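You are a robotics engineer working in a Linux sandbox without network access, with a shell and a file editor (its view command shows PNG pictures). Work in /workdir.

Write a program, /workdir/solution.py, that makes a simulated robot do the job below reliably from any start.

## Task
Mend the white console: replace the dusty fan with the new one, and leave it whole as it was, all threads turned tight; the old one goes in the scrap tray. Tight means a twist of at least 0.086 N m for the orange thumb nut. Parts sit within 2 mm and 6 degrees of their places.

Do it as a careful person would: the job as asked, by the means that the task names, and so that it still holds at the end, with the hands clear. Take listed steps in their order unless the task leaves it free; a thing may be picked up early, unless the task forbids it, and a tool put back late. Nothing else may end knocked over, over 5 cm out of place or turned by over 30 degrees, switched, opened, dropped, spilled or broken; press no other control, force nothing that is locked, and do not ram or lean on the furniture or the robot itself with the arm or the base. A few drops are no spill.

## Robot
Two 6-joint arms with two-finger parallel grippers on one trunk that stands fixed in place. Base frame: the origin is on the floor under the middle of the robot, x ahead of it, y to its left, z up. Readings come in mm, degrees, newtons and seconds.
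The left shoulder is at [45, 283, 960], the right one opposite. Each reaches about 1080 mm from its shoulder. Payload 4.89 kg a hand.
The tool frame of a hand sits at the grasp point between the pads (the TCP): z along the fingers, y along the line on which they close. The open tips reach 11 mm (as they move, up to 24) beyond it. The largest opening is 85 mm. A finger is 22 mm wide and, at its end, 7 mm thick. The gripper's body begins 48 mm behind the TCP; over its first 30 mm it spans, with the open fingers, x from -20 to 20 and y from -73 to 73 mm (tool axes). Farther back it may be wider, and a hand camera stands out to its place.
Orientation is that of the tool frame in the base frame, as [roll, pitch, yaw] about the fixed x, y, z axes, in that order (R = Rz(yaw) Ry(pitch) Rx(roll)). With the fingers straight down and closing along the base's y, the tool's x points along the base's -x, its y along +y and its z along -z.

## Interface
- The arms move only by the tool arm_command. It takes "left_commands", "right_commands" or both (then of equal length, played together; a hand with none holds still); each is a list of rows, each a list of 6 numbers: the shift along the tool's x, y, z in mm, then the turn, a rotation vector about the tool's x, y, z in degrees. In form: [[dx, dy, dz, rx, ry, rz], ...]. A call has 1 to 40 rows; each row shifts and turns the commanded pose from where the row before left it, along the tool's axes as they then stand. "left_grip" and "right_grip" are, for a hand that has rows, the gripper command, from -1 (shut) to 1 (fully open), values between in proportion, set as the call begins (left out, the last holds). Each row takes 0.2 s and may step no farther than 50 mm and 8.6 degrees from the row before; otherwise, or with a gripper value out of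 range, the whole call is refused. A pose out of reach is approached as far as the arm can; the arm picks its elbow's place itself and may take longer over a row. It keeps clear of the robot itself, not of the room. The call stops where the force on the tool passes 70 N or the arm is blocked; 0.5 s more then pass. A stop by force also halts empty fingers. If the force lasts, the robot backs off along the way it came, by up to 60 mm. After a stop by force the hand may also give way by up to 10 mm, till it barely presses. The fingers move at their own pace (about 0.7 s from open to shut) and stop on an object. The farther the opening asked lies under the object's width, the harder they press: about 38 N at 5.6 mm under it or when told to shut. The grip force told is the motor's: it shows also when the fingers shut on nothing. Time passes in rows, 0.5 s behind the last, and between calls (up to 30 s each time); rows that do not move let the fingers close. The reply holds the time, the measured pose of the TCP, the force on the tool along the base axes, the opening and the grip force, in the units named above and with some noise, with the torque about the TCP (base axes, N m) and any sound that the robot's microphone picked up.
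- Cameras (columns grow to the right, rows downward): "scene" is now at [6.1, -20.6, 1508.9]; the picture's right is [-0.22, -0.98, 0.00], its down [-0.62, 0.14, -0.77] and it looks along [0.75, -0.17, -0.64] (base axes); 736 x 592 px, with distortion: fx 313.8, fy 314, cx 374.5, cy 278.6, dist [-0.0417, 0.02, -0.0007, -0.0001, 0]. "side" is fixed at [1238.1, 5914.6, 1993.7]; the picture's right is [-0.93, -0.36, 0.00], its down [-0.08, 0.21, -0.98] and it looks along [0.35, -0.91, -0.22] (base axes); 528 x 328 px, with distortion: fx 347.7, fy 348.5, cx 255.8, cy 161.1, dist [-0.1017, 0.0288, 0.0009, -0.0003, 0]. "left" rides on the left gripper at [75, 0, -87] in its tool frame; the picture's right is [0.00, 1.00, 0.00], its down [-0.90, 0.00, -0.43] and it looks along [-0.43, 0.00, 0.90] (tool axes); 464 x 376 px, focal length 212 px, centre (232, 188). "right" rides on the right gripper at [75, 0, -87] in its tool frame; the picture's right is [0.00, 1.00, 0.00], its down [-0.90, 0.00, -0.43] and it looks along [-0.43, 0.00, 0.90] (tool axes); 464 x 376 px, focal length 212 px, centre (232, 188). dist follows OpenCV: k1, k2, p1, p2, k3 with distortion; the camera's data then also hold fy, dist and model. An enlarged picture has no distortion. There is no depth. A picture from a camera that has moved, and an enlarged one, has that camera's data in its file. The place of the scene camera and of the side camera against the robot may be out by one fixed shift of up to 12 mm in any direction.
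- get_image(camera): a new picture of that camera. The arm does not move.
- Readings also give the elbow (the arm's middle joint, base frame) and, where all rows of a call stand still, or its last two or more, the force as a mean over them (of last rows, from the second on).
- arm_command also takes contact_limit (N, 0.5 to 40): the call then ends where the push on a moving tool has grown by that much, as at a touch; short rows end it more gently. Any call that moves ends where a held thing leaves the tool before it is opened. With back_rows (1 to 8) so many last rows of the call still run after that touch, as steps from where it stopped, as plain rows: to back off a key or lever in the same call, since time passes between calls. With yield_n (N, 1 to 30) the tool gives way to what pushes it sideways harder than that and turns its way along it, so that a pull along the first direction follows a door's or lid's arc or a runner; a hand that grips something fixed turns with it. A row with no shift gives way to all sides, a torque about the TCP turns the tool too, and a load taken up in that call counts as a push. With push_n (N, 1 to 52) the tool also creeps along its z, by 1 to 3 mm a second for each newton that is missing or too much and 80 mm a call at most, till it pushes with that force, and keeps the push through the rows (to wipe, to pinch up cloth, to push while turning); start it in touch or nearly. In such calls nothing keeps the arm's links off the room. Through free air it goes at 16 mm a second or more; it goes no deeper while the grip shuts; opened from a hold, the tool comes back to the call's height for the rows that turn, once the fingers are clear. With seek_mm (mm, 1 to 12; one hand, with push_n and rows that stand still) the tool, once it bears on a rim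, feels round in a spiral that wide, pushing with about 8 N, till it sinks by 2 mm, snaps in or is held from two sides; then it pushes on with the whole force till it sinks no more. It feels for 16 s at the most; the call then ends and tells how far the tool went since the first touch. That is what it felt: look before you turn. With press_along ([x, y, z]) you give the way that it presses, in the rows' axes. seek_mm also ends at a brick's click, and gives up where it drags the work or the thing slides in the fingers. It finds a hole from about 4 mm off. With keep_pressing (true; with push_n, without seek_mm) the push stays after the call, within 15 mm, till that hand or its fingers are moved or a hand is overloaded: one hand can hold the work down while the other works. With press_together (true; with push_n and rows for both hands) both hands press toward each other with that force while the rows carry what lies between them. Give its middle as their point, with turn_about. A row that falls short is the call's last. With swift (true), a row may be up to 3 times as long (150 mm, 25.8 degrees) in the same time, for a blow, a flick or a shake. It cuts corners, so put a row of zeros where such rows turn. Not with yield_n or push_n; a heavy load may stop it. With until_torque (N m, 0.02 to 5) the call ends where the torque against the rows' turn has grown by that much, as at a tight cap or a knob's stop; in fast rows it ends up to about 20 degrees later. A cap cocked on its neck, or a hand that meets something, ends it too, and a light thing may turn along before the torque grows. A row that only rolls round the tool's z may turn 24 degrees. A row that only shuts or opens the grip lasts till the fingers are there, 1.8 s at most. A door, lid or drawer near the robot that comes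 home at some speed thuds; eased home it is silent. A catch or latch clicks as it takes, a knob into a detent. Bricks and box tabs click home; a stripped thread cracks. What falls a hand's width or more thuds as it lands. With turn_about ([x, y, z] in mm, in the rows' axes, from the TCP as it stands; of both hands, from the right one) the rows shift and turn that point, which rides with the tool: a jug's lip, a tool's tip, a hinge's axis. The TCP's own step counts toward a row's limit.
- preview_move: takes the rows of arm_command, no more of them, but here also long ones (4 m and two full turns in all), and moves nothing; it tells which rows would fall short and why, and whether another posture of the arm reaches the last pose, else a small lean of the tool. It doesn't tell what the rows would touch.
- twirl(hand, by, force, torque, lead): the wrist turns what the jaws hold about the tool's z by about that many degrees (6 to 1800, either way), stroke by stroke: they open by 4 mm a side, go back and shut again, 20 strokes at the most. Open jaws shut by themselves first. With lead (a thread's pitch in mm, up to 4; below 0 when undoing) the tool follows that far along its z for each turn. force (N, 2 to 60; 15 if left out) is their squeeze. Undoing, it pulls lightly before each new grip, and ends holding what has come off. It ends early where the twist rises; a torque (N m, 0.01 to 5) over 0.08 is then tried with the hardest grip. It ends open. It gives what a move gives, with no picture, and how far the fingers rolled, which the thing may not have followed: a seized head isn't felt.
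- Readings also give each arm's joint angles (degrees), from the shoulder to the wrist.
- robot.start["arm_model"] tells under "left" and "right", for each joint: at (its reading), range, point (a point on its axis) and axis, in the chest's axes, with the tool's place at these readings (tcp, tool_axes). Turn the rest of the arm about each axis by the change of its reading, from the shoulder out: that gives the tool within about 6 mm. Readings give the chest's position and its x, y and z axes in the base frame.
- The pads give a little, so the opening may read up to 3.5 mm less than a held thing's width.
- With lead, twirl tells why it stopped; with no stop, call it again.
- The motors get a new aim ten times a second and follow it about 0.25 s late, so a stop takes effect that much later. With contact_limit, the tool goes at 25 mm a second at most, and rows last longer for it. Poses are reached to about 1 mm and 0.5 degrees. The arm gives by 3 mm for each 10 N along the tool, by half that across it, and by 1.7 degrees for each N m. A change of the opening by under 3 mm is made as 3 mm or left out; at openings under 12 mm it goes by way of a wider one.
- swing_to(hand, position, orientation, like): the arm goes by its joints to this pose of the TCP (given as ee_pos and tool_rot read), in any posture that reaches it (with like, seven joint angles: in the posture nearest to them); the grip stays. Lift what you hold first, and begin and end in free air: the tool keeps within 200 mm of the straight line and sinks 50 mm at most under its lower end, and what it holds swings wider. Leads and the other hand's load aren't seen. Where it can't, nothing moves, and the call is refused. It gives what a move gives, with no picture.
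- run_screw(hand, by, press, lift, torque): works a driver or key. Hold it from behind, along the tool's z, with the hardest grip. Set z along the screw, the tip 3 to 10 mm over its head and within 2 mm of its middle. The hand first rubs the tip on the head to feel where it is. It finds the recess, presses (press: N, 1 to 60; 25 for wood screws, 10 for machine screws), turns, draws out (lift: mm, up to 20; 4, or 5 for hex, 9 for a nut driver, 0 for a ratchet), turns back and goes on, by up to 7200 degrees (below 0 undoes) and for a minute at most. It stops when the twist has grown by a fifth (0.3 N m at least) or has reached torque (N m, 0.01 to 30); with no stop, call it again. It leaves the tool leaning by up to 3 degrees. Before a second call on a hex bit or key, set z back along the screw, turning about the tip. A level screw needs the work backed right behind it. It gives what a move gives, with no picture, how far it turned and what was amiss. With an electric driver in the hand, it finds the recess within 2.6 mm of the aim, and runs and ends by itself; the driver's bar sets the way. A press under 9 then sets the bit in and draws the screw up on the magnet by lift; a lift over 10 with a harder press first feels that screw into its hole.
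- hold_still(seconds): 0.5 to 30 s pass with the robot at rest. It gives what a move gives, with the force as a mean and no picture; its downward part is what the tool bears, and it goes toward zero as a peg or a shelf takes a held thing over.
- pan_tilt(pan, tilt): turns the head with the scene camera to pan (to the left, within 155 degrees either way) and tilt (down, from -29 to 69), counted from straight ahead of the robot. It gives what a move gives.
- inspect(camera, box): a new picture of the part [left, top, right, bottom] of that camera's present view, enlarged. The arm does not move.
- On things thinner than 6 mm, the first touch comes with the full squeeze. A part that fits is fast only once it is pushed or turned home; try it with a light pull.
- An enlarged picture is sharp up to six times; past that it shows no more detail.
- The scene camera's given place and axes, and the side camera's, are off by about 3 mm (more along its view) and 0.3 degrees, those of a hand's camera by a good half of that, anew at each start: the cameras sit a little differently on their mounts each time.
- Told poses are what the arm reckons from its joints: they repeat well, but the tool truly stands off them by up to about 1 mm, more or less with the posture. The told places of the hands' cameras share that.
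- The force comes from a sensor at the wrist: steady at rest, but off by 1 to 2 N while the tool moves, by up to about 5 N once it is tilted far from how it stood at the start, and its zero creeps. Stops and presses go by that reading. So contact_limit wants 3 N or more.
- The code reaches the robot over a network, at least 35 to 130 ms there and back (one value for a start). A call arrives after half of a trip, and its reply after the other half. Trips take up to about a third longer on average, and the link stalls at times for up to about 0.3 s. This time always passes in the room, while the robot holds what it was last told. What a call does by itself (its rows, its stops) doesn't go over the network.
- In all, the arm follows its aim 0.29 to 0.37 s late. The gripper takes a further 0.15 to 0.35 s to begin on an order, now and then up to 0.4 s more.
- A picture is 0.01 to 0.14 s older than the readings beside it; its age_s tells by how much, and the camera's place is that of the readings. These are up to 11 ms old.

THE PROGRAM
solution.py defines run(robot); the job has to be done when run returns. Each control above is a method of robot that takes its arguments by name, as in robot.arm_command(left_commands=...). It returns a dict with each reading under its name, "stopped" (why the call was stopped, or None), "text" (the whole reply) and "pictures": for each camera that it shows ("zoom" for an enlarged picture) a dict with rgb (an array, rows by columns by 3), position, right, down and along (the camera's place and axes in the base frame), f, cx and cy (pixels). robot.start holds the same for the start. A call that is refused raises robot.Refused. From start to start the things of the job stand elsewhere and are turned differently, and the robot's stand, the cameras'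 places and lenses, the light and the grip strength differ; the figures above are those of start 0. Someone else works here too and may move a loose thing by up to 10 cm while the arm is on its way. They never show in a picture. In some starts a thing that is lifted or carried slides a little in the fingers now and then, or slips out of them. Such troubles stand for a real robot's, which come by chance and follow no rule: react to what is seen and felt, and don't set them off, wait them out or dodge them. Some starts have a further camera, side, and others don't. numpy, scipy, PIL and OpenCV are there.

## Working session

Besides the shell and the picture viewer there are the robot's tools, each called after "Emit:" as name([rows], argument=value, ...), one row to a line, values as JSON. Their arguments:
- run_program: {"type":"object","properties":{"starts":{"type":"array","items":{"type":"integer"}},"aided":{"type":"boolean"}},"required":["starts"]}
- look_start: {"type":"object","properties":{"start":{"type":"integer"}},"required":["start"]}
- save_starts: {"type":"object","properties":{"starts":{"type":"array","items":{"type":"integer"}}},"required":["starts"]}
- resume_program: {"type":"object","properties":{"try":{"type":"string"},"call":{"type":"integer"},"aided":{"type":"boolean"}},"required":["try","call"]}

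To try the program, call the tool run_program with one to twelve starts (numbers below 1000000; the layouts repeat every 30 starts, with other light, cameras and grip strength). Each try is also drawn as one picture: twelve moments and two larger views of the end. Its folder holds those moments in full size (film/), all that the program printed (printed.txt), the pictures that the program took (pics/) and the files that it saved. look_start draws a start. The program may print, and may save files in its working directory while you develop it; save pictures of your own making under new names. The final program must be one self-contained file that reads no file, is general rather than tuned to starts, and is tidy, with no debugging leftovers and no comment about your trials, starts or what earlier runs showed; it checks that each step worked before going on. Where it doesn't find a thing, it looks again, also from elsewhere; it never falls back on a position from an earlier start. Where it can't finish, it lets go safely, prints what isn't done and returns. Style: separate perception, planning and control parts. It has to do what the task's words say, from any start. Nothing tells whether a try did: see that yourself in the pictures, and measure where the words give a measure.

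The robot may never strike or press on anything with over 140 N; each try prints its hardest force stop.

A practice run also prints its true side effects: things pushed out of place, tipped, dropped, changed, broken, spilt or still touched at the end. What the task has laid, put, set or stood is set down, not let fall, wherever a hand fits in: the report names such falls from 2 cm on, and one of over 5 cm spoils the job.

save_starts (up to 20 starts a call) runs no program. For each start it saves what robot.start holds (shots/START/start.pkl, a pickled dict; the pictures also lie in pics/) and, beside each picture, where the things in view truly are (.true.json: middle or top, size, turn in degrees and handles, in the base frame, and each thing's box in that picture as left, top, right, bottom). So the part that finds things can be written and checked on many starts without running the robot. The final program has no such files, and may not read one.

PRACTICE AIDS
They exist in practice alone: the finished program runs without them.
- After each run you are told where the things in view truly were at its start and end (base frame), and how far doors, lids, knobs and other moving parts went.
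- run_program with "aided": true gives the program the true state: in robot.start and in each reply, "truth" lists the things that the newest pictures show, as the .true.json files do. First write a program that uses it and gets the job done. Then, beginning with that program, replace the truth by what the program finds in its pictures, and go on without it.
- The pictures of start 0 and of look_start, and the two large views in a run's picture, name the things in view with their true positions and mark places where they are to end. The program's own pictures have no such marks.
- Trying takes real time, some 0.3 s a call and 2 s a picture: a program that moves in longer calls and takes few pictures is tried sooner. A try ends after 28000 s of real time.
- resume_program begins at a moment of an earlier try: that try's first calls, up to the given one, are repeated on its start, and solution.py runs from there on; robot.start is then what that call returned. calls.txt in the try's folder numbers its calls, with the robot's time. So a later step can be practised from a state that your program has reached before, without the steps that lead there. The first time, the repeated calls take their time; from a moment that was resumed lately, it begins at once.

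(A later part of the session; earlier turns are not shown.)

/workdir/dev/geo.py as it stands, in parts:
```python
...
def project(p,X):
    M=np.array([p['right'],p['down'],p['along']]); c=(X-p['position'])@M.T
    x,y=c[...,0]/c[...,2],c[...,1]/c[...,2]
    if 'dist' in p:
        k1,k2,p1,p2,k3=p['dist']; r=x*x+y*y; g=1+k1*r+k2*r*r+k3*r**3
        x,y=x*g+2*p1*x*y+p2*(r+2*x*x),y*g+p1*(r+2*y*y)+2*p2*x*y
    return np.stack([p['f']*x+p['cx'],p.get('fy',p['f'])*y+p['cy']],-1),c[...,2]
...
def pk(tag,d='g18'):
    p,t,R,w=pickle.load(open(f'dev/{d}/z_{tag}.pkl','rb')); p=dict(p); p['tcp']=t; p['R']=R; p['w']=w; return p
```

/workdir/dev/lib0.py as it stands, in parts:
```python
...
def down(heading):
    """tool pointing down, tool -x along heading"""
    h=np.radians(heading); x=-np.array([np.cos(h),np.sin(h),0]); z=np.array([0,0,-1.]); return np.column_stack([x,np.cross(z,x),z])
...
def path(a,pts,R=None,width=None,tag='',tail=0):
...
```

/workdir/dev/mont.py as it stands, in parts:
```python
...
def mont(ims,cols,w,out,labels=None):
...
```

View /workdir/dev/t.png

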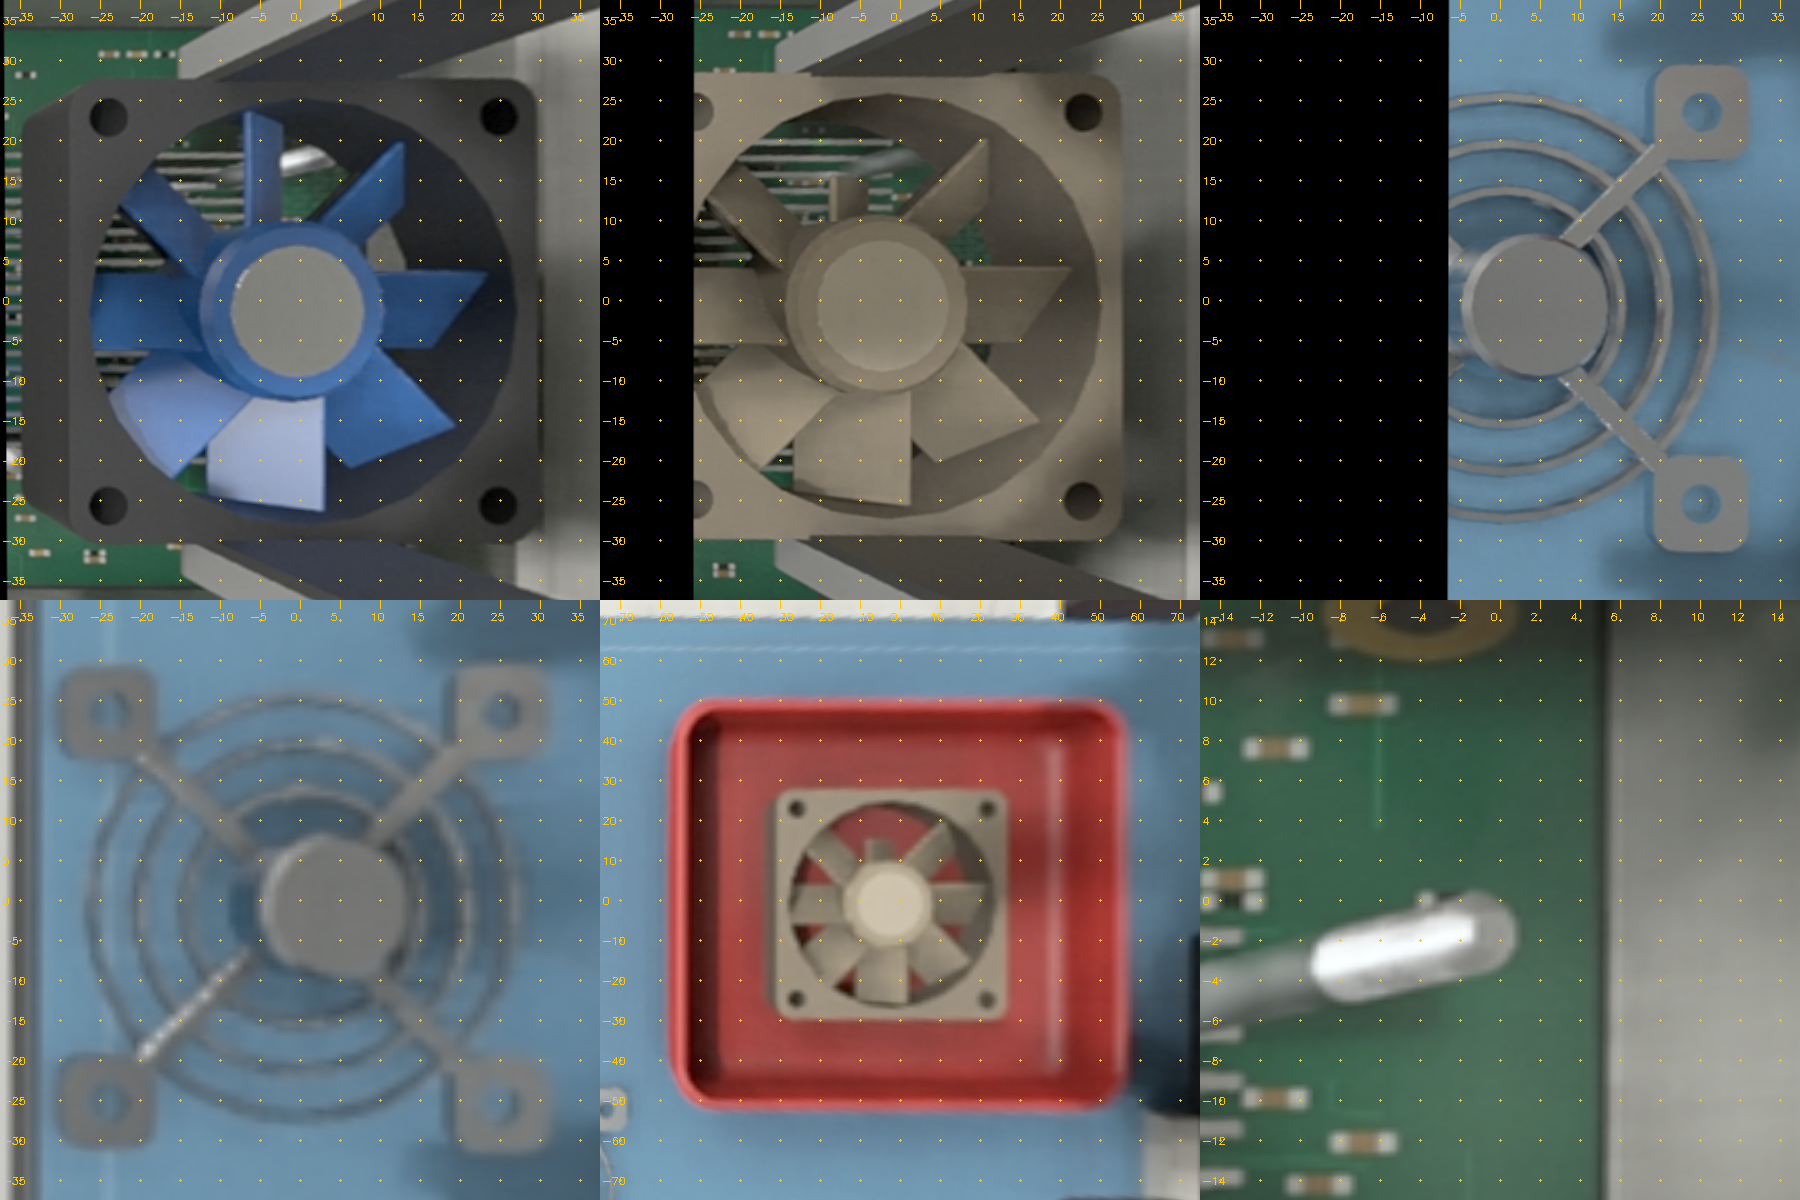

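```bash
cd /workdir; mkdir -p src; cat > src/00_head.py <<'E'
"""Replace the dusty fan of the white console.

From the top down the console holds a hatch, a dust filter, two thumb nuts, a wire guard and the fan,
which sits on two studs. The right hand takes these out one by one, lays them on free spots, puts the
old fan in the scrap tray, and builds the stack up again round the new fan.

Lengths are in mm and angles in degrees. A pose is a 4 x 4 matrix in the base frame.
"""
from dataclasses import dataclass, field
from itertools import product

import cv2
import numpy as np
from scipy.spatial.transform import Rotation

UP = np.array([0.0, 0.0, 1.0])


# ======================================================================================================
# Poses
# ======================================================================================================

def pose(position=(0, 0, 0), yaw=0.0, axes=None):
    result = np.eye(4)
    result[:3, :3] = Rotation.from_euler("z", yaw, degrees=True).as_matrix() if axes is None else axes
    result[:3, 3] = position
    return result


def twist(step):
    """The pose of a shift and a rotation vector, six numbers in all."""
    return pose(step[:3], axes=Rotation.from_rotvec(step[3:], degrees=True).as_matrix())


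def untwist(frame):
    return np.r_[frame[:3, 3], Rotation.from_matrix(frame[:3, :3]).as_rotvec(degrees=True)]


def inverse(frame):
    return pose(-frame[:3, :3].T @ frame[:3, 3], axes=frame[:3, :3].T)


def carry(frame, points):
    return np.asarray(points, float) @ frame[:3, :3].T + frame[:3, 3]


def raised(frame, height):
    return pose(frame[:3, 3] + height * UP, axes=frame[:3, :3])


def at_height(frame, z):
    return raised(frame, z - frame[2, 3])


def yaw_of(frame):
    return float(np.degrees(np.arctan2(frame[1, 0], frame[0, 0])))


def tilt_of(frame):
    """How far the frame's z stands from the vertical, up or down."""
    return float(np.degrees(np.arccos(min(1.0, abs(frame[2, 2])))))


def levelled(frame):
    return pose(frame[:3, 3], yaw_of(frame))


def apart(a, b):
    """The distance of two poses, seen from above."""
    return float(np.linalg.norm(a[:2, 3] - b[:2, 3]))


def wrap(angle, period=360.0):
    return (angle + period / 2) % period - period / 2


def turned_near(frame, yaw, period):
    """The pose, among those that look alike every period degrees, whose yaw is nearest to the given one."""
    return frame @ pose(yaw=period * round(wrap(yaw - yaw_of(frame)) / period))


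E
cat > src/10_shapes.py <<'E'
# ======================================================================================================
# Perception: what the things look like
# ======================================================================================================
# A shape is a set of points on a thing's edges, one row each: position (3), the normal in the plane of
# the edge (3) and a sign: 1 if the normal points to the brighter side, -1 to the darker, 0 if unknown.

def edge(start, end, z, sign=0, spacing=3.0):
    """A straight edge. Its normal points to the right of the way from start to end."""
    start, end = np.array(start, float), np.array(end, float)
    length = np.linalg.norm(end - start)
    count = max(1, round(length / spacing))
    way = (end - start) / length
    xy = start + np.outer((np.arange(count) + 0.5) / count * length, way)
    return np.c_[xy, np.tile([z, way[1], -way[0], 0.0, sign], (count, 1))]


def box(centre, half, z, sign=0, spacing=3.0, corner=0.0):
    """The four sides of a rectangle, less its corners, with the normals outward."""
    (x, y), (a, b) = centre, half
    c, d = a - corner, b - corner
    return np.vstack([edge((x - c, y - b), (x + c, y - b), z, sign, spacing),
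                      edge((x + a, y - d), (x + a, y + d), z, sign, spacing),
                      edge((x + c, y + b), (x - c, y + b), z, sign, spacing),
                      edge((x - a, y + d), (x - a, y - d), z, sign, spacing)])


def circle(centre, radius, z, sign=0, count=24):
    angle = (np.arange(count) + 0.5) * 2 * np.pi / count
    normal = np.c_[np.cos(angle), np.sin(angle)]
    return np.c_[centre + radius * normal, np.full(count, z), normal, np.zeros(count), np.full(count, sign)]


def spun(shape, *angles):
    """Copies of a shape, turned about its z."""
    turns = [pose(yaw=angle) for angle in angles]
    return np.vstack([np.c_[carry(t, shape[:, :3]), carry(t, shape[:, 3:6]), shape[:, 6]] for t in turns])


def lifted(shape, height):
    return shape + [0, 0, height, 0, 0, 0, 0]


@dataclass(eq=False)
class Kind:
    """A sort of thing. Its frame sits in the middle of its underside."""
    shape: np.ndarray
    half: tuple             # half of its length and of its width
    face: float             # the height of the face that holds most of the shape
    height: float
    period: float           # it looks the same after a turn by this much
    grain: float = 1.0      # the size of a pixel in a search for it
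    channel: tuple = (0.3, 0.5, 0.2)    # the mix of red, green and blue to which the signs apply
    grip_width: float = 0.0
    grip_floor: float = 0.0             # the height down to which the finger tips may reach

    @property
    def radius(self):
        return float(np.hypot(*self.half))


STUD_PITCH = 25.0           # the studs stand this far from the middle along both of the console's axes
QUARTERS = (0, 90, 180, 270)

CONSOLE_VENTS = spun(np.vstack([box((80 + 6 * i, 0), (1.0, 70), 0, 1, 10, 0.5) for i in range(6)]), 0, 180)
HATCH_VENTS = spun(np.vstack([box((0, 18 + 6 * i), (52, 1.2), 6, 1, 8, 0.7) for i in range(7)]), 0, 180)
HATCH_SHAPE = np.vstack([HATCH_VENTS, box((0, 0), (30, 7), 18, 1, 6, 3)])
FILTER_SHAPE = np.vstack([box((0, 0), (53.5, 53.5), 6, 1, 5, 2), box((0, 0), (59.5, 59.5), 6, 0, 6, 2),
                          box((0, 0), (22, 6), 14, -1, 3, 1)])
FAN_SHAPE = np.vstack([box((0, 0), (30, 30), 15, 0, 2.5, 5), circle((0, 0), 27.3, 15, 0, 48),
                       spun(circle((25, 25), 2.45, 15, 1, 10), *QUARTERS), circle((0, 0), 8.5, 13.5, 0, 24)])
GUARD_SHAPE = np.vstack([spun(np.vstack([box((25, 25), (6, 6), 2, 0, 1.5, 3), circle((25, 25), 2.5, 2, 0, 10)]),
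                              *QUARTERS),
                         spun(np.vstack([edge((12, 1.5), (27, 1.5), 2, 0, 2), edge((12, -1.5), (27, -1.5), 2, 0, 2)]),
                              45, 135, 225, 315),
                         *[circle((0, 0), r + side, 1.2, 0, 20) for r in (15, 21, 27) for side in (-0.6, 0.6)],
                         circle((0, 0), 9, 10, 0, 32)])
NUT_SHAPE = np.vstack([circle((0, 0), 7.9, 10, -1, 48), circle((0, 0), 2.1, 10, 1, 16)])
TRAY_SHAPE = box((0, 0), (57.5, 52.5), 25, -1, 4, 10)

HATCH = Kind(HATCH_SHAPE, (65, 65), 6, 18, 180, grip_width=14, grip_floor=6)
FILTER = Kind(FILTER_SHAPE, (59.5, 59.5), 6, 14, 180, grip_width=12, grip_floor=6)
GUARD = Kind(GUARD_SHAPE, (31, 31), 2, 10, 90, grain=0.6, grip_width=18, grip_floor=2)
FAN = Kind(FAN_SHAPE, (30, 30), 15, 15, 90, grain=0.8, grip_width=60, grip_floor=2)
NUT = Kind(NUT_SHAPE, (8, 8), 10, 10, 360, grain=0.6, channel=(1.0, -0.4, -0.6), grip_width=16, grip_floor=0.5)
TRAY = Kind(TRAY_SHAPE, (57.5, 52.5), 25, 25, 180, grain=1.5, channel=(1.0, -0.6, -0.4))

# The console's frame sits in the middle of its top, with x along its length. Heights count from there.
CONSOLE = Kind(np.vstack([CONSOLE_VENTS, box((0, 0), (65.5, 65.5), 0, 1, 5, 3)]), (125, 90), 0, 0, 180)
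CLOSED_CONSOLE = Kind(np.vstack([CONSOLE_VENTS, lifted(HATCH_SHAPE, -6)]), (125, 90), 0, 12, 180)
HATCH_SEAT, FILTER_SEAT, NUT_SEAT, GUARD_SEAT, FAN_SEAT = -6.0, -18.0, -25.0, -27.0, -42.0
STUD_TOP, BOARD_TOP, BENCH_TOP = -17.0, -68.0, -78.0
TRAY_FLOOR = 4.0


def tip_reach(opening):
    """How far the finger tips stand out beyond the TCP."""
    return float(np.interp(opening, [0, 14, 26, 40, 60, 70, 85], [24.2, 24.4, 23.8, 22.2, 18.8, 16.1, 11.0]))


def gripper_boxes(opening):
    """The hand as boxes in the tool frame, each with its low and its high corner."""
    inner, tip = opening / 2, tip_reach(opening)
    finger = [[(-11.5, inner, tip - 39), (11.5, inner + 8, tip)],
              [(-8, inner + 6, tip - 50), (8, inner + 15, tip - 14)],
              [(-14, inner + 5, tip - 55), (14, inner + 26, tip - 31)],
              [(-20, min(inner + 2, 30), -75), (20, min(inner + 40, 73), tip - 42)]]
    other = [[(low[0], -high[1], low[2]), (high[0], -low[1], high[2])] for low, high in finger]
    return np.array(finger + other + [[(-30, -42, -150), (30, 42, -62)]], float)


E
cat > src/20_vision.py <<'E'
# ======================================================================================================
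# Perception: pictures and fits
# ======================================================================================================

def camera_pose(picture):
    axes = np.column_stack([picture["right"], picture["down"], picture["along"]])
    return pose(picture["position"], axes=Rotation.from_matrix(axes).as_matrix())


def ray_hits_boxes(eye, points, boxes):
    """Which of the points lie behind one of the boxes, seen from the eye."""
    way = points - eye
    way[np.abs(way) < 1e-9] = 1e-9
    hit = np.zeros(points.shape[:-1], bool)
    for low, high in boxes:
        a, b = (low - eye) / way, (high - eye) / way
        enter, leave = np.minimum(a, b).max(-1), np.maximum(a, b).min(-1)
        hit |= (enter < leave) & (enter < 1) & (leave > 0)
    return hit


class View:
    """A picture with its camera's pose. For a hand's camera, also where the hand stands in its way."""

    def __init__(self, picture, camera=None, tool=None, opening=85.0):
        self.rgb = np.asarray(picture["rgb"], np.float32)
        self.camera = camera_pose(picture) if camera is None else camera
        self.focal = np.array([picture["f"], picture.get("fy", picture["f"])], float)
        self.centre = np.array([picture["cx"], picture["cy"]], float) - 0.5
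        self.dist = picture.get("dist")
        self.tool, self.opening = tool, opening
        self.screens = []   # further things in the way, as a pose and boxes in it

    def project(self, points):
        local = carry(inverse(self.camera), points)
        x, y = np.moveaxis(local[..., :2] / np.maximum(local[..., 2:], 1e-3), -1, 0)
        if self.dist is not None:
            k1, k2, p1, p2, k3 = self.dist
            r = np.minimum(x * x + y * y, 4.0)
            gain = 1 + r * (k1 + r * (k2 + r * k3))
            x, y = x * gain + 2 * p1 * x * y + p2 * (r + 2 * x * x), y * gain + p1 * (r + 2 * y * y) + 2 * p2 * x * y
        return np.stack([x, y], -1) * self.focal + self.centre

    def pixels_per_mm(self, point):
        return self.focal[0] / max(carry(inverse(self.camera), point)[2], 1.0)

    def shows(self, points, margin=2):
        pixels = self.project(points)
        seen = ((pixels >= margin) & (pixels <= np.array(self.rgb.shape[1::-1]) - 1 - margin)).all(-1)
        hand = [] if self.tool is None else [(self.tool, gripper_boxes(self.opening))]
        for frame, boxes in hand + self.screens:
            back = inverse(frame)
            seen &= ~ray_hits_boxes(carry(back, self.camera[:3, 3]), carry(back, points), boxes)
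        return seen

    def sample(self, pixels):
        pixels = np.clip(pixels, -1e4, 1e4).astype(np.float32)
        return cv2.remap(self.rgb, pixels[..., 0], pixels[..., 1], cv2.INTER_LINEAR, borderMode=cv2.BORDER_REPLICATE)

    def colours(self, points):
        """The colours of those of the points that are in sight."""
        return self.sample(self.project(points)[None])[0][self.shows(points)]

    def from_above(self, plane, half, grain):
        """The plane as a square picture, rows along its y and columns along its x, and where that is in sight."""
        steps = np.arange(-round(half / grain), round(half / grain) + 1) * grain
        points = carry(plane, np.stack([*np.meshgrid(steps, steps), np.zeros((len(steps),) * 2)], -1))
        stride = max(1, len(steps) // 100)
        seen = self.shows(points[::stride, ::stride]).astype(np.uint8)
        seen = cv2.erode(cv2.resize(seen, points.shape[:2], interpolation=cv2.INTER_NEAREST), np.ones((3, 3)))
        return self.sample(self.project(points)), seen > 0


def search(view, kind, plane, reach, yaws, count=3):
    """The poses on a plane, within reach of its origin, at which the picture's edges run most like the kind's."""
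    shape = kind.shape[np.abs(kind.shape[:, 2] - kind.face) < 2]
    shape = shape[np.unique(np.linspace(0, len(shape) - 1, 160).astype(int))]
    grain = max(kind.grain, 0.5 / view.pixels_per_mm(plane[:3, 3]))
    rim = int(np.linalg.norm(shape[:, :2], axis=1).max() / grain) + 2
    image, seen = view.from_above(plane @ pose((0, 0, kind.face)), reach + rim * grain, grain)
    image = cv2.GaussianBlur(16 * np.sqrt(image), (0, 0), 0.8)
    dx, dy = cv2.Sobel(image, cv2.CV_32F, 1, 0) / 8, cv2.Sobel(image, cv2.CV_32F, 0, 1) / 8
    channel = np.array(kind.channel, np.float32)
    gx, gy = dx @ channel, dy @ channel
    xx, xy, yy = (dx * dx).mean(-1), (dx * dy).mean(-1), (dy * dy).mean(-1)
    likeness = {}
    for index, angle in enumerate(np.arange(16) * np.pi / 8):
        c, s = np.cos(angle), np.sin(angle)
        likeness[1, index] = np.maximum((c * gx + s * gy) / np.sqrt(gx * gx + gy * gy + 4), 0) ** 3
        likeness[0, index] = ((c * c * xx + 2 * c * s * xy + s * s * yy) / (xx + yy + 4)) ** 3
    likeness = {key: np.where(seen, value, 0.2).astype(np.float32) for key, value in likeness.items()}
    size = image.shape[0] - 2 * rim
    best, best_yaw = np.full((size, size), -1.0, np.float32), np.zeros((size, size))
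    for yaw in yaws:
        score = np.zeros((size, size), np.float32)
        for x, y, _, nx, ny, _, sign in spun(shape, yaw):
            index = round(np.arctan2(ny, nx) * 8 / np.pi + (8 if sign < 0 else 0)) % 16
            row, column = rim + round(y / grain), rim + round(x / grain)
            score += likeness[int(sign != 0), index][row:row + size, column:column + size]
        best_yaw[score > best] = yaw
        best = np.maximum(best, score)
    found = []
    for _ in range(count):
        row, column = np.unravel_index(best.argmax(), best.shape)
        if best[row, column] < 0:
            break
        x, y = (np.array([column, row]) - (size - 1) / 2) * grain
        found.append(plane @ pose((x, y, 0), best_yaw[row, column]))
        cv2.circle(best, (int(column), int(row)), int(4 / grain), -1.0, -1)
    return found


def match_edges(view, kind, place, span):
    """For each point of the shape in sight, the nearest strong edge of the picture within span mm across it.

    Gives the points, the edges' pixels, the normals in the picture and weights that are 0 where none is found.
    """
    points, normals = carry(place, kind.shape[:, :3]), kind.shape[:, 3:6] @ place[:3, :3].T
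    seen = view.shows(points, margin=4)
    points, normals, signs = points[seen], normals[seen], kind.shape[seen, 6:]
    if not len(points):
        return kind.shape[seen, :3], np.zeros((0, 2)), np.zeros((0, 2)), np.zeros(0)
    pixels = view.project(points)
    along = view.project(points + 0.1 * np.cross(place[:3, 2], normals)) - pixels
    along /= np.linalg.norm(along, axis=1, keepdims=True)
    across = along[:, ::-1] * [1, -1]
    across *= np.sign(((view.project(points + 0.1 * normals) - pixels) * across).sum(1, keepdims=True))
    reach = max(span * view.pixels_per_mm(place[:3, 3]), 1.5)
    offsets = np.arange(-np.ceil(2 * reach) - 4, np.ceil(2 * reach) + 5) / 2
    line = pixels[:, None] + offsets[:, None] * across[:, None]
    profile = sum(view.sample(line + side * along[:, None]) for side in (-1.2, 0, 1.2)) / 3
    slope = cv2.GaussianBlur(np.gradient(profile, 0.5, axis=1), (7, 1), 1.2)
    strength = np.where(signs == 0, np.sqrt((slope ** 2).mean(-1)), signs * (slope @ np.array(kind.channel)))
    middle = strength[:, 1:-1]
    peak = (middle >= strength[:, :-2]) & (middle > strength[:, 2:]) & (np.abs(offsets[1:-1]) <= reach)
    merit = np.where(peak, np.sqrt(np.maximum(middle, 0)) * np.exp(-(offsets[1:-1] / reach) ** 2), 0)
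    rows, index = np.arange(len(points)), merit.argmax(1) + 1
    before, top, after = (strength[rows, index + k] for k in (-1, 0, 1))
    offset = offsets[index] + 0.25 * (before - after) / np.minimum(before - 2 * top + after, -1e-6)
    contrast = top / (1.0 + 0.015 * profile[rows, index].mean(-1))
    weights = np.where(merit.max(1) > 0, np.clip(contrast - 0.6, 0, 2) / 2, 0)
    return kind.shape[seen, :3], pixels + np.clip(offset, -reach, reach)[:, None] * across, across, weights


def solve(misfit, state, slack, rounds=3):
    """Robust least squares. misfit gives residuals and weights; slack is how far each unknown may stray from 0."""
    for _ in range(rounds):
        residual, weights = misfit(state)
        if weights.sum() < 5:
            break
        jacobian = np.column_stack([(misfit(state + 1e-3 * unit)[0] - residual) / 1e-3 for unit in np.eye(len(state))])
        scale = max(1.5 * np.median(np.abs(residual[weights > 0])), 0.25)
        weights = weights * np.maximum(1 - (residual / (3.5 * scale)) ** 2, 0) ** 2 / (2 * scale) ** 2
        normal = jacobian.T @ (weights[:, None] * jacobian) + np.diag(1 / slack ** 2)
        state = state - np.linalg.solve(normal, jacobian.T @ (weights * residual) + state / slack ** 2)
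    return state


def edge_misfit(views, matches, place):
    residuals = [((view.project(carry(place, points)) - pixels) * across).sum(1)
                 for view, (points, pixels, across, _) in zip(views, matches)]
    return np.concatenate(residuals), np.concatenate([match[3] for match in matches])


@dataclass
class Fit:
    place: np.ndarray
    quality: float      # the share of the points in sight that lie on an edge
    seen: float         # the share of the points that are in sight


LYING = np.array([10, 10, 0.05, 0.05, 0.05, 10])    # the slack of a thing on a known face
FREE = np.array([10, 10, 5.0, 5.0, 5.0, 10])


def fit(views, kind, guess, slack, spans=(2.0, 1.4, 1.0, 0.7, 0.5)):
    """Draws a guessed pose onto the edges in the pictures."""
    state = np.zeros(6)
    for span in spans:
        matches = [match_edges(view, kind, guess @ twist(state), span) for view in views]
        state = solve(lambda s: edge_misfit(views, matches, guess @ twist(s)), state, slack)
    place = guess @ twist(state)
    residual, weights = edge_misfit(views, matches, place)
    near = max(0.7, 0.25 * views[0].pixels_per_mm(place[:3, 3]))
    quality = (np.minimum(2 * weights, 1) * (np.abs(residual) < near)).sum() / max(len(weights), 1)
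    return Fit(place, float(quality), len(weights) / len(views) / len(kind.shape))


def calibrate(views, console):
    """From views of the closed console at several turns of the wrist: the error of the camera's told pose
    (a pose in the camera's frame) and the console's pose."""
    told = [view.camera for view in views]
    slack = np.array([2, 2, 2, 0.25, 0.25, 0.25, 10, 10, 10, 0.1, 0.1, 5])

    def placed(state):
        for view, camera in zip(views, told):
            view.camera = camera @ twist(state[:6])
        return console @ twist(state[6:])

    matches = [match_edges(view, CLOSED_CONSOLE, own.place, 0.6) for view in views
               for own in locate(view, CLOSED_CONSOLE, console, 8, 3, FREE)[:1]]
    state = solve(lambda s: edge_misfit(views, matches, placed(s)), np.zeros(12), slack, rounds=15)
    return twist(state[:6]), placed(state)


def locate(view, kind, guess, reach, swing, slack, count=3):
    """Fits of a thing that lies within reach and swing of a guess, the best first."""
    step = min(np.degrees(1.6 * kind.grain / kind.radius), 6.0) * 1.3
    yaws = [0.0] if kind is NUT else np.arange(-int(swing / step + 0.5), int(swing / step + 0.5) + 1) * step
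    fits = [fit([view], kind, start, slack) for start in search(view, kind, guess, reach, yaws, count)]
    return sorted(fits, key=lambda f: -f.quality * min(1.0, f.seen / 0.4))


E
cat > dev/tv.py <<'E'
import sys,time; sys.path.insert(0,'dev')
exec(''.join(open(f'src/{n}.py').read() for n in ('00_head','10_shapes','20_vision')))
from geo import pk; from mont import mont
np.set_printoptions(precision=2,suppress=True,linewidth=170)
def V(tag,d='g18',corr=np.eye(4)):
    p=pk(tag,d); return View(p,camera_pose(p)@corr,pose(p['tcp'],axes=p['R']),p['w'])
def overlay(v,kind,place,k=2):
    im=cv2.resize(np.clip(255*(v.rgb[:,:,::-1]/255)**.8,0,255).astype(np.uint8),None,fx=k,fy=k,interpolation=cv2.INTER_CUBIC)
    pts,px,ac,w=match_edges(v,kind,place,0.5); pr=v.project(carry(place,pts))
    for a,b,n,ww in zip(pr,px,ac,w):
        good=ww>0 and abs((a-b)@n)<max(.7,.25*v.pixels_per_mm(place[:3,3]))
        cv2.circle(im,tuple(((a+.5)*k*16-8).astype(int)),20,(0,255,0) if good else (0,0,255),-1,cv2.LINE_AA,4)
    return im
def S(T): return '%s yaw %.2f tilt %.2f'%(T[:3,3],yaw_of(T),tilt_of(T))
E
cat > /tmp/t1.py <<'E'
exec(open('dev/tv.py').read())
for d,C in (('g18',pose((425,-530,818),-90)),('g12',pose((852,-39,818),-45))):
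    vs=[V(t,d) for t in ('closed0','closed90','closed180','closed270')]
    for v in vs:
        t=time.time(); f=locate(v,CLOSED_CONSOLE,C,8,3,FREE); print(S(f[0].place),[round(x.quality,2) for x in f],round(f[0].seen,2),round(time.time()-t,2))
    for idx in ([0,1,2,3],[0,2],[1,3]):
        vs=[V(t,d) for t in np.array(('closed0','closed90','closed180','closed270'))[idx]]
        corr,C2=calibrate(vs,C); print('cal',untwist(corr),S(C2))
    for t in ('closed0','closed90','closed180','closed270','closed0z','closed180z','over1'):
        f=fit([V(t,d,corr)],CLOSED_CONSOLE,C2,FREE); print(t,S(f.place),round(f.quality,2))
    ims=[overlay(V(t,d,corr),CLOSED_CONSOLE,C2) for t in ('closed0','closed90')]
mont(ims,2,928,'dev/t.png')
E
python3 /tmp/t1.py
```

```text
[ 424.13 -532.66  814.72] yaw -90.15 tilt 0.32 [1.0, 0.85, 0.7] 1.0 0.17
[ 424.11 -532.4   818.26] yaw -90.62 tilt 1.78 [0.67, 0.64, 0.61] 0.88 0.14
[ 425.19 -528.48  816.6 ] yaw -90.11 tilt 2.19 [0.71, 0.64, 0.62] 1.0 0.14
[ 425.24 -527.83  818.01] yaw -90.71 tilt 2.07 [0.66, 0.65, 0.54] 0.9 0.14
cal [ 0.05 -1.37  1.17  0.49  0.16  0.  ] [ 424.61 -530.44  812.35] yaw -90.05 tilt 0.18
cal [ 0.6  -1.28 -0.76  0.27 -0.03 -0.03] [ 424.65 -530.47  814.53] yaw -90.11 tilt 0.05
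cal [ 0.71 -1.2  -0.7   0.16 -0.04 -0.04] [ 424.61 -530.03  814.9 ] yaw -90.12 tilt 0.12
closed0 [ 424.71 -530.86  814.64] yaw -90.13 tilt 0.18 1.0
closed90 [ 424.56 -530.01  814.84] yaw -90.12 tilt 0.14 0.97
closed180 [ 424.59 -530.07  814.65] yaw -90.08 tilt 0.07 1.0
closed270 [ 424.68 -530.11  814.79] yaw -90.12 tilt 0.12 0.97
closed0z [ 424.69 -530.26  814.83] yaw -90.12 tilt 0.14 0.99
closed180z [ 424.67 -530.11  814.76] yaw -90.14 tilt 0.08 1.0
over1 [ 424.18 -529.99  814.64] yaw -90.08 tilt 0.14 0.95
[852.72 -40.1  817.38] yaw -44.79 tilt 0.03 [1.0, 0.88, 0.87] 1.0 0.16
[850.72 -39.6  817.5 ] yaw -44.80 tilt 0.18 [0.97, 0.88, 0.87] 0.88 0.14
[851.2  -37.57 817.13] yaw -44.79 tilt 0.22 [1.0, 0.88, 0.87] 1.0 0.14
[853.17 -37.77 817.39] yaw -44.77 tilt 0.18 [0.97, 0.88, 0.87] 0.89 0.14
cal [ 0.81 -1.44 -1.17 -0.11 -0.15 -0.08] [851.95 -38.78 818.  ] yaw -44.77 tilt 0.11
cal [ 0.49 -1.42 -0.71 -0.06 -0.04 -0.03] [851.95 -38.83 817.36] yaw -44.78 tilt 0.15
cal [ 0.38 -1.53 -0.75 -0.08 -0.05 -0.04] [851.93 -38.72 817.56] yaw -44.78 tilt 0.12
closed0 [851.81 -38.87 817.5 ] yaw -44.78 tilt 0.13 1.0
closed90 [851.94 -38.69 817.62] yaw -44.79 tilt 0.14 0.97
closed180 [852.12 -38.79 817.25] yaw -44.78 tilt 0.13 1.0
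closed270 [851.94 -38.69 817.51] yaw -44.76 tilt 0.15 0.97
closed0z [851.79 -38.55 817.65] yaw -44.79 tilt 0.14 0.67
closed180z [852.13 -38.81 817.29] yaw -44.77 tilt 0.16 0.99
over1 [851.99 -38.56 817.89] yaw -44.77 tilt 0.03 0.85
```

View /workdir/dev/t.png

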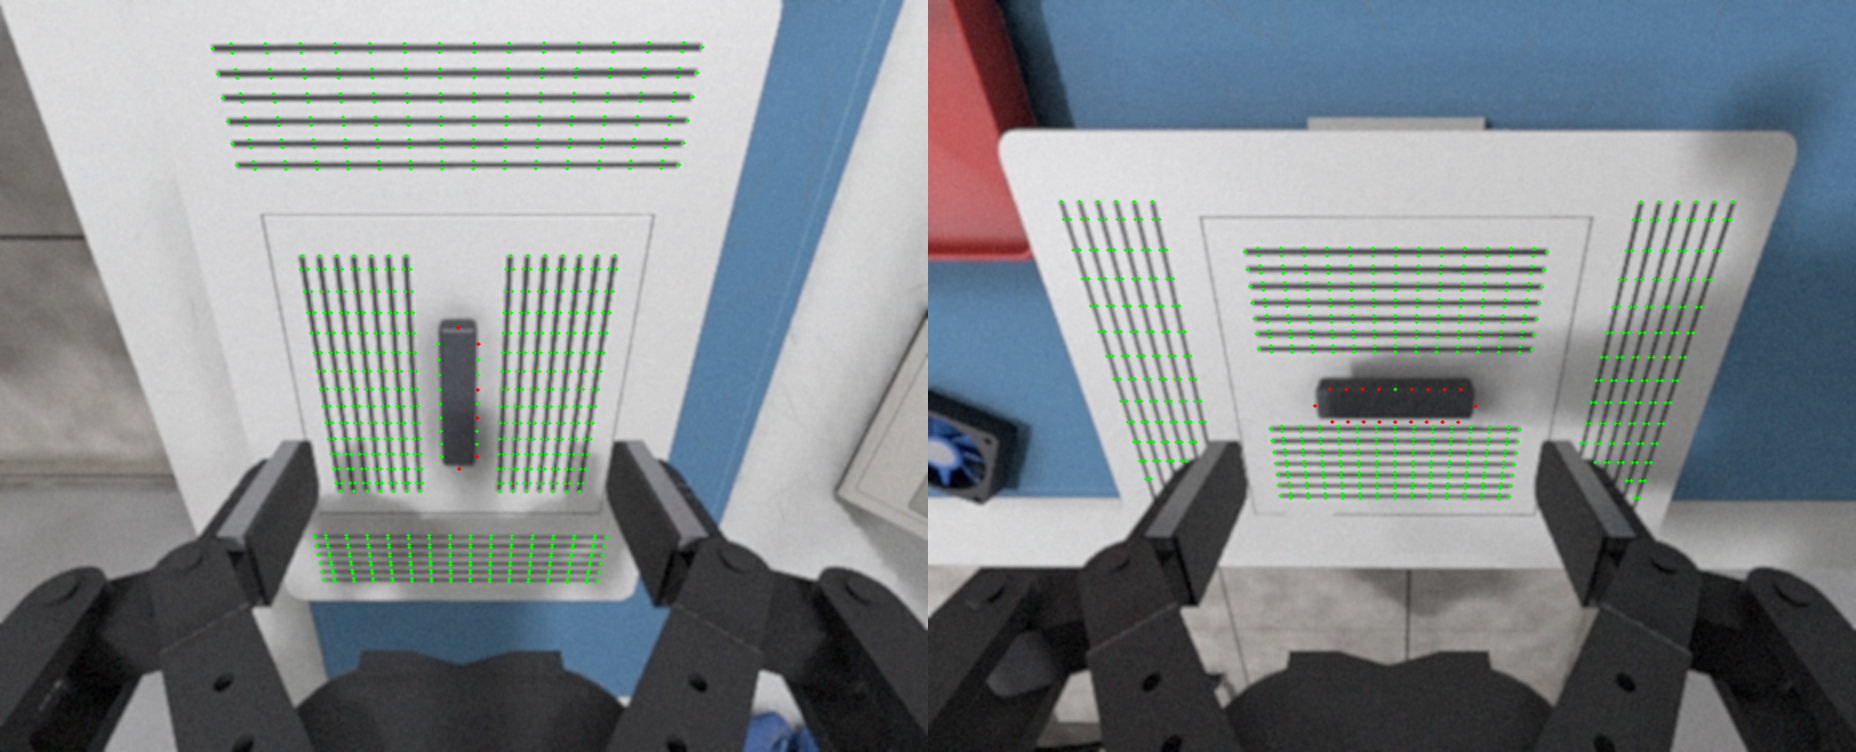

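```bash
cd /workdir; python3 - <<'E'
s=open('src/10_shapes.py').read()
s=s.replace("""# the edge (3) and a sign: 1 if the normal points to the brighter side, -1 to the darker, 0 if unknown.
""","""# the edge (3), a sign (1 if the normal points to the brighter side, -1 to the darker, 0 if unknown) and
# a side (1 if the edge shows only where its normal points toward the camera, -1 only away from it).
""")
s=s.replace("[z, way[1], -way[0], 0.0, sign]","[z, way[1], -way[0], 0.0, sign, 0]")
s=s.replace("np.zeros(count), np.full(count, sign)]","np.tile([0, sign, 0], (count, 1))]")
s=s.replace("shape[:, 6]] for t","shape[:, 6:]] for t")
s=s.replace("""    return shape + [0, 0, height, 0, 0, 0, 0]
""","""    return shape + [0, 0, height, 0, 0, 0, 0, 0]


def near_side(shape):
    return shape + [0, 0, 0, 0, 0, 0, 0, 1]


def far_side(shape):
    return shape - [0, 0, 0, 0, 0, 0, 0, 1]
""")
s=s.replace("HATCH_SHAPE = np.vstack([HATCH_VENTS, box((0, 0), (30, 7), 18, 1, 6, 3)])",
"HATCH_SHAPE = np.vstack([HATCH_VENTS, far_side(box((0, 0), (29.6, 6.7), 17, 1, 3, 3)),\n                         near_side(box((0, 0), (30, 7), 6.5, 1, 3, 3))])")
s=s.replace("circle((0, 0), 8.5, 13.5, 0, 24)])","circle((0, 0), 8.5, 13.5, 0, 24),\n                       near_side(box((0, 0), (30, 30), 0, 0, 2.5, 5))])")
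s=s.replace("circle((0, 0), 2.1, 10, 1, 16)])","circle((0, 0), 2.1, 10, 1, 16),\n                       near_side(circle((0, 0), 7.9, 0, -1, 48))])")
open('src/10_shapes.py','w').write(s)
s=open('src/20_vision.py').read()
s=s.replace("for x, y, _, nx, ny, _, sign in","for x, y, _, nx, ny, _, sign, _ in")
s=s.replace("""    seen = view.shows(points, margin=4)
    points, normals, signs = points[seen], normals[seen], kind.shape[seen, 6:]
""","""    facing = ((view.camera[:3, 3] - points) * normals).sum(1)
    seen = view.shows(points, margin=4) & (facing * kind.shape[:, 7] >= 0)
    points, normals, signs = points[seen], normals[seen], kind.shape[seen, 6:7]
""")
s=s.replace('''def calibrate(views, console):
    """From views of the closed console at several turns of the wrist: the error of the camera's told pose
    (a pose in the camera's frame) and the console's pose."""
    told = [view.camera for view in views]
    slack = np.array([2, 2, 2, 0.25, 0.25, 0.25, 10, 10, 10, 0.1, 0.1, 5])
''','''def calibrate(views, places, top):
    """The error of the camera's told pose, as a pose in the camera's frame, and the console's true pose.

    The views show the closed console at different turns of the wrist, places are its poses as each view
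    has them, and top is the height of its top as felt by the fingers.
    """
    told = [view.camera for view in views]
    console = at_height(levelled(places[0]), top)
    slack = np.array([3, 3, 3, 0.25, 0.25, 0.25, 10, 10, 0.02, 0.1, 0.1, 5])
''')
s=s.replace('''    matches = [match_edges(view, CLOSED_CONSOLE, own.place, 0.6) for view in views
               for own in locate(view, CLOSED_CONSOLE, console, 8, 3, FREE)[:1]]
''','''    matches = [match_edges(view, CLOSED_CONSOLE, place, 0.6) for view, place in zip(views, places)]
''')
s=s.replace('''def locate(view, kind, guess, reach, swing, slack, count=3):
    """Fits of a thing that lies within reach and swing of a guess, the best first."""''','''def locate(view, kind, guess, reach, swing, slack, count=3, heights=(0,)):
    """Fits of a thing that lies within reach and swing of a guess, at one of these heights over it, best first."""''')
s=s.replace('''    fits = [fit([view], kind, start, slack) for start in search(view, kind, guess, reach, yaws, count)]''','''    fits = [fit([view], kind, start, slack) for height in heights
            for start in search(view, kind, raised(guess, height), reach, yaws, count)]''')
open('src/20_vision.py','w').write(s)
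E
cat > /tmp/t2.py <<'E'
exec(open('dev/tv.py').read())
import pickle
out={}
for d,C,top in (('g18',pose((425,-530,818),-90),818),('g12',pose((852,-39,818),-45),818.6)):
    vs=[V(t,d) for t in ('closed0','closed180')]
    pl=[locate(v,CLOSED_CONSOLE,C,8,3,FREE,2,(-4,-2,0,2,4))[0].place for v in vs]
    corr,C2=calibrate(vs,pl,top); print('cal',untwist(corr),S(C2)); out[d]=(corr,C2)
pickle.dump(out,open('dev/cal.pkl','wb'))
ims=[];L=[]
def go(tag,kind,guess,d='g18',slack=FREE,show=True):
    v=V(tag,d,out[d][0]); fs=locate(v,kind,guess,6,4,slack); f=fs[0]
    print(d,tag,'console frame:',S(inverse(out[d][1])@f.place),'q',[round(x.quality,2) for x in fs],'seen %.2f'%f.seen)
    if show: ims.append(overlay(v,kind,f.place)); L.append(tag)
    return f
C=out['g18'][1]; I=lambda u,v,z,yaw=0: C@pose((u,v,z-818),yaw)
go('nuts',CONSOLE,C); go('filterin',CONSOLE,C,show=0); go('newheld',CONSOLE,C,show=0); go('hatchheld',CONSOLE,C,show=0);go('filterheld',CONSOLE,C,show=0);go('guardheld',CONSOLE,C,show=0)
go('hatchheld',HATCH,I(0,0,833.5)); go('hatchparked',HATCH,I(-450,-120,740),show=0)
go('filterin',FILTER,I(0,0,800)); go('filterheld',FILTER,I(0,0,828.5));go('filterparked',FILTER,I(-450,20,740),show=0)
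go('nuts',NUT,I(-25,-25,793),show=0,slack=LYING);go('nuts',NUT,I(25,25,793),show=0,slack=LYING);go('nutsz',NUT,I(25,25,793))
go('guardin',GUARD,I(0,0,791)); go('guardheld',GUARD,I(0,0,832),show=0);go('guardparked',GUARD,I(-315,10,750));go('guardparkedf',GUARD,I(-315,10,750),show=0)
go('fanin',FAN,I(0,0,776),show=0);go('fanheldz',FAN,I(0,0,801),show=0);go('newheldz',FAN,I(0,0,811));go('newheld',FAN,I(0,0,811),show=0);go('new860',FAN,I(-232,-114,750,-33),show=0)
go('fanintray',TRAY,I(-215,95,750))
mont(ims,3,640,'dev/t.png',L)
E
python3 /tmp/t2.py
```

```text
cal [ 0.63  0.08 -3.89  0.23 -0.03 -0.02] [ 424.66 -530.48  818.  ] yaw -90.12 tilt 0.07
cal [ 0.49 -0.95 -1.82 -0.08 -0.04 -0.03] [851.95 -38.82 818.6 ] yaw -44.78 tilt 0.15
g18 nuts console frame: [-0.67  0.08 -0.26] yaw -0.02 tilt 0.09 q [0.99, 0.89, 0.87] seen 0.84
g18 filterin console frame: [-0.31  0.3   0.13] yaw -0.03 tilt 0.08 q [1.0, 0.89, 0.86] seen 0.96
g18 newheld console frame: [-0.93 -0.19  0.13] yaw -0.02 tilt 0.15 q [0.98, 0.85, 0.73] seen 0.62
g18 hatchheld console frame: [-0.76 -0.34  0.38] yaw -0.08 tilt 0.07 q [0.87, 0.78, 0.78] seen 0.63
g18 filterheld console frame: [-0.75  4.77  0.31] yaw -0.01 tilt 0.28 q [0.89, 0.88, 0.88] seen 0.61
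g18 guardheld console frame: [-0.76  0.   -0.32] yaw -0.03 tilt 0.13 q [1.0, 0.84, 0.77] seen 0.64
g18 hatchheld console frame: [-1.03  0.22 15.47] yaw -0.06 tilt 0.22 q [0.93, 0.9, 0.87] seen 0.57
g18 hatchparked console frame: [-450.99 -120.72  -77.59] yaw 0.18 tilt 0.27 q [1.0, 0.93, 0.93] seen 0.91
g18 filterin console frame: [ -0.53   0.3  -17.18] yaw 0.02 tilt 0.23 q [0.96, 0.79, 0.71] seen 1.00
g18 filterheld console frame: [-0.88  0.14  9.96] yaw -0.11 tilt 0.22 q [0.77, 0.66, 0.58] seen 0.63
g18 filterparked console frame: [-450.43   18.45  -76.9 ] yaw 0.18 tilt 0.16 q [0.9, 0.73, 0.61] seen 1.00
g18 nuts console frame: [-25.69 -25.03 -25.  ] yaw -0.00 tilt 0.00 q [0.49, 0.49, 0.28] seen 0.77
g18 nuts console frame: [ 23.91  24.93 -25.  ] yaw 0.00 tilt 0.00 q [0.72, 0.71, 0.31] seen 0.78
g18 nutsz console frame: [ 21.35  24.38 -21.78] yaw 0.02 tilt 1.53 q [0.71, 0.33, 0.13] seen 0.78
g18 guardin console frame: [ -0.62   0.   -27.65] yaw -0.25 tilt 1.01 q [0.73, 0.44, 0.43] seen 0.97
g18 guardheld console frame: [-0.47  0.51 13.62] yaw -0.64 tilt 2.29 q [0.63, 0.41, 0.39] seen 0.57
g18 guardparked console frame: [-315.74   10.38  -67.55] yaw -0.02 tilt 0.64 q [0.84, 0.39, 0.37] seen 0.59
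g18 guardparkedf console frame: [-315.3    10.45  -68.36] yaw 0.08 tilt 1.81 q [0.76, 0.41, 0.37] seen 1.00
g18 fanin console frame: [ -1.21  -0.02 -41.39] yaw -0.05 tilt 0.53 q [0.89, 0.46, 0.43] seen 0.78
g18 fanheldz console frame: [ -1.77   0.14 -16.67] yaw -0.06 tilt 0.31 q [0.86, 0.29, 0.22] seen 0.52
g18 newheldz console frame: [ 0.06 -0.47 -6.61] yaw 0.20 tilt 0.24 q [0.86, 0.39, 0.36] seen 0.74
g18 newheld console frame: [ 0.19 -0.47 -6.79] yaw 0.10 tilt 0.31 q [0.86, 0.45, 0.3] seen 0.74
g18 new860 console frame: [-232.41 -114.48  -68.84] yaw -33.34 tilt 0.51 q [0.83, 0.48, 0.39] seen 0.78
g18 fanintray console frame: [-217.4    94.09  -67.27] yaw -0.25 tilt 1.95 q [0.94, 0.53, 0.46] seen 1.00
```

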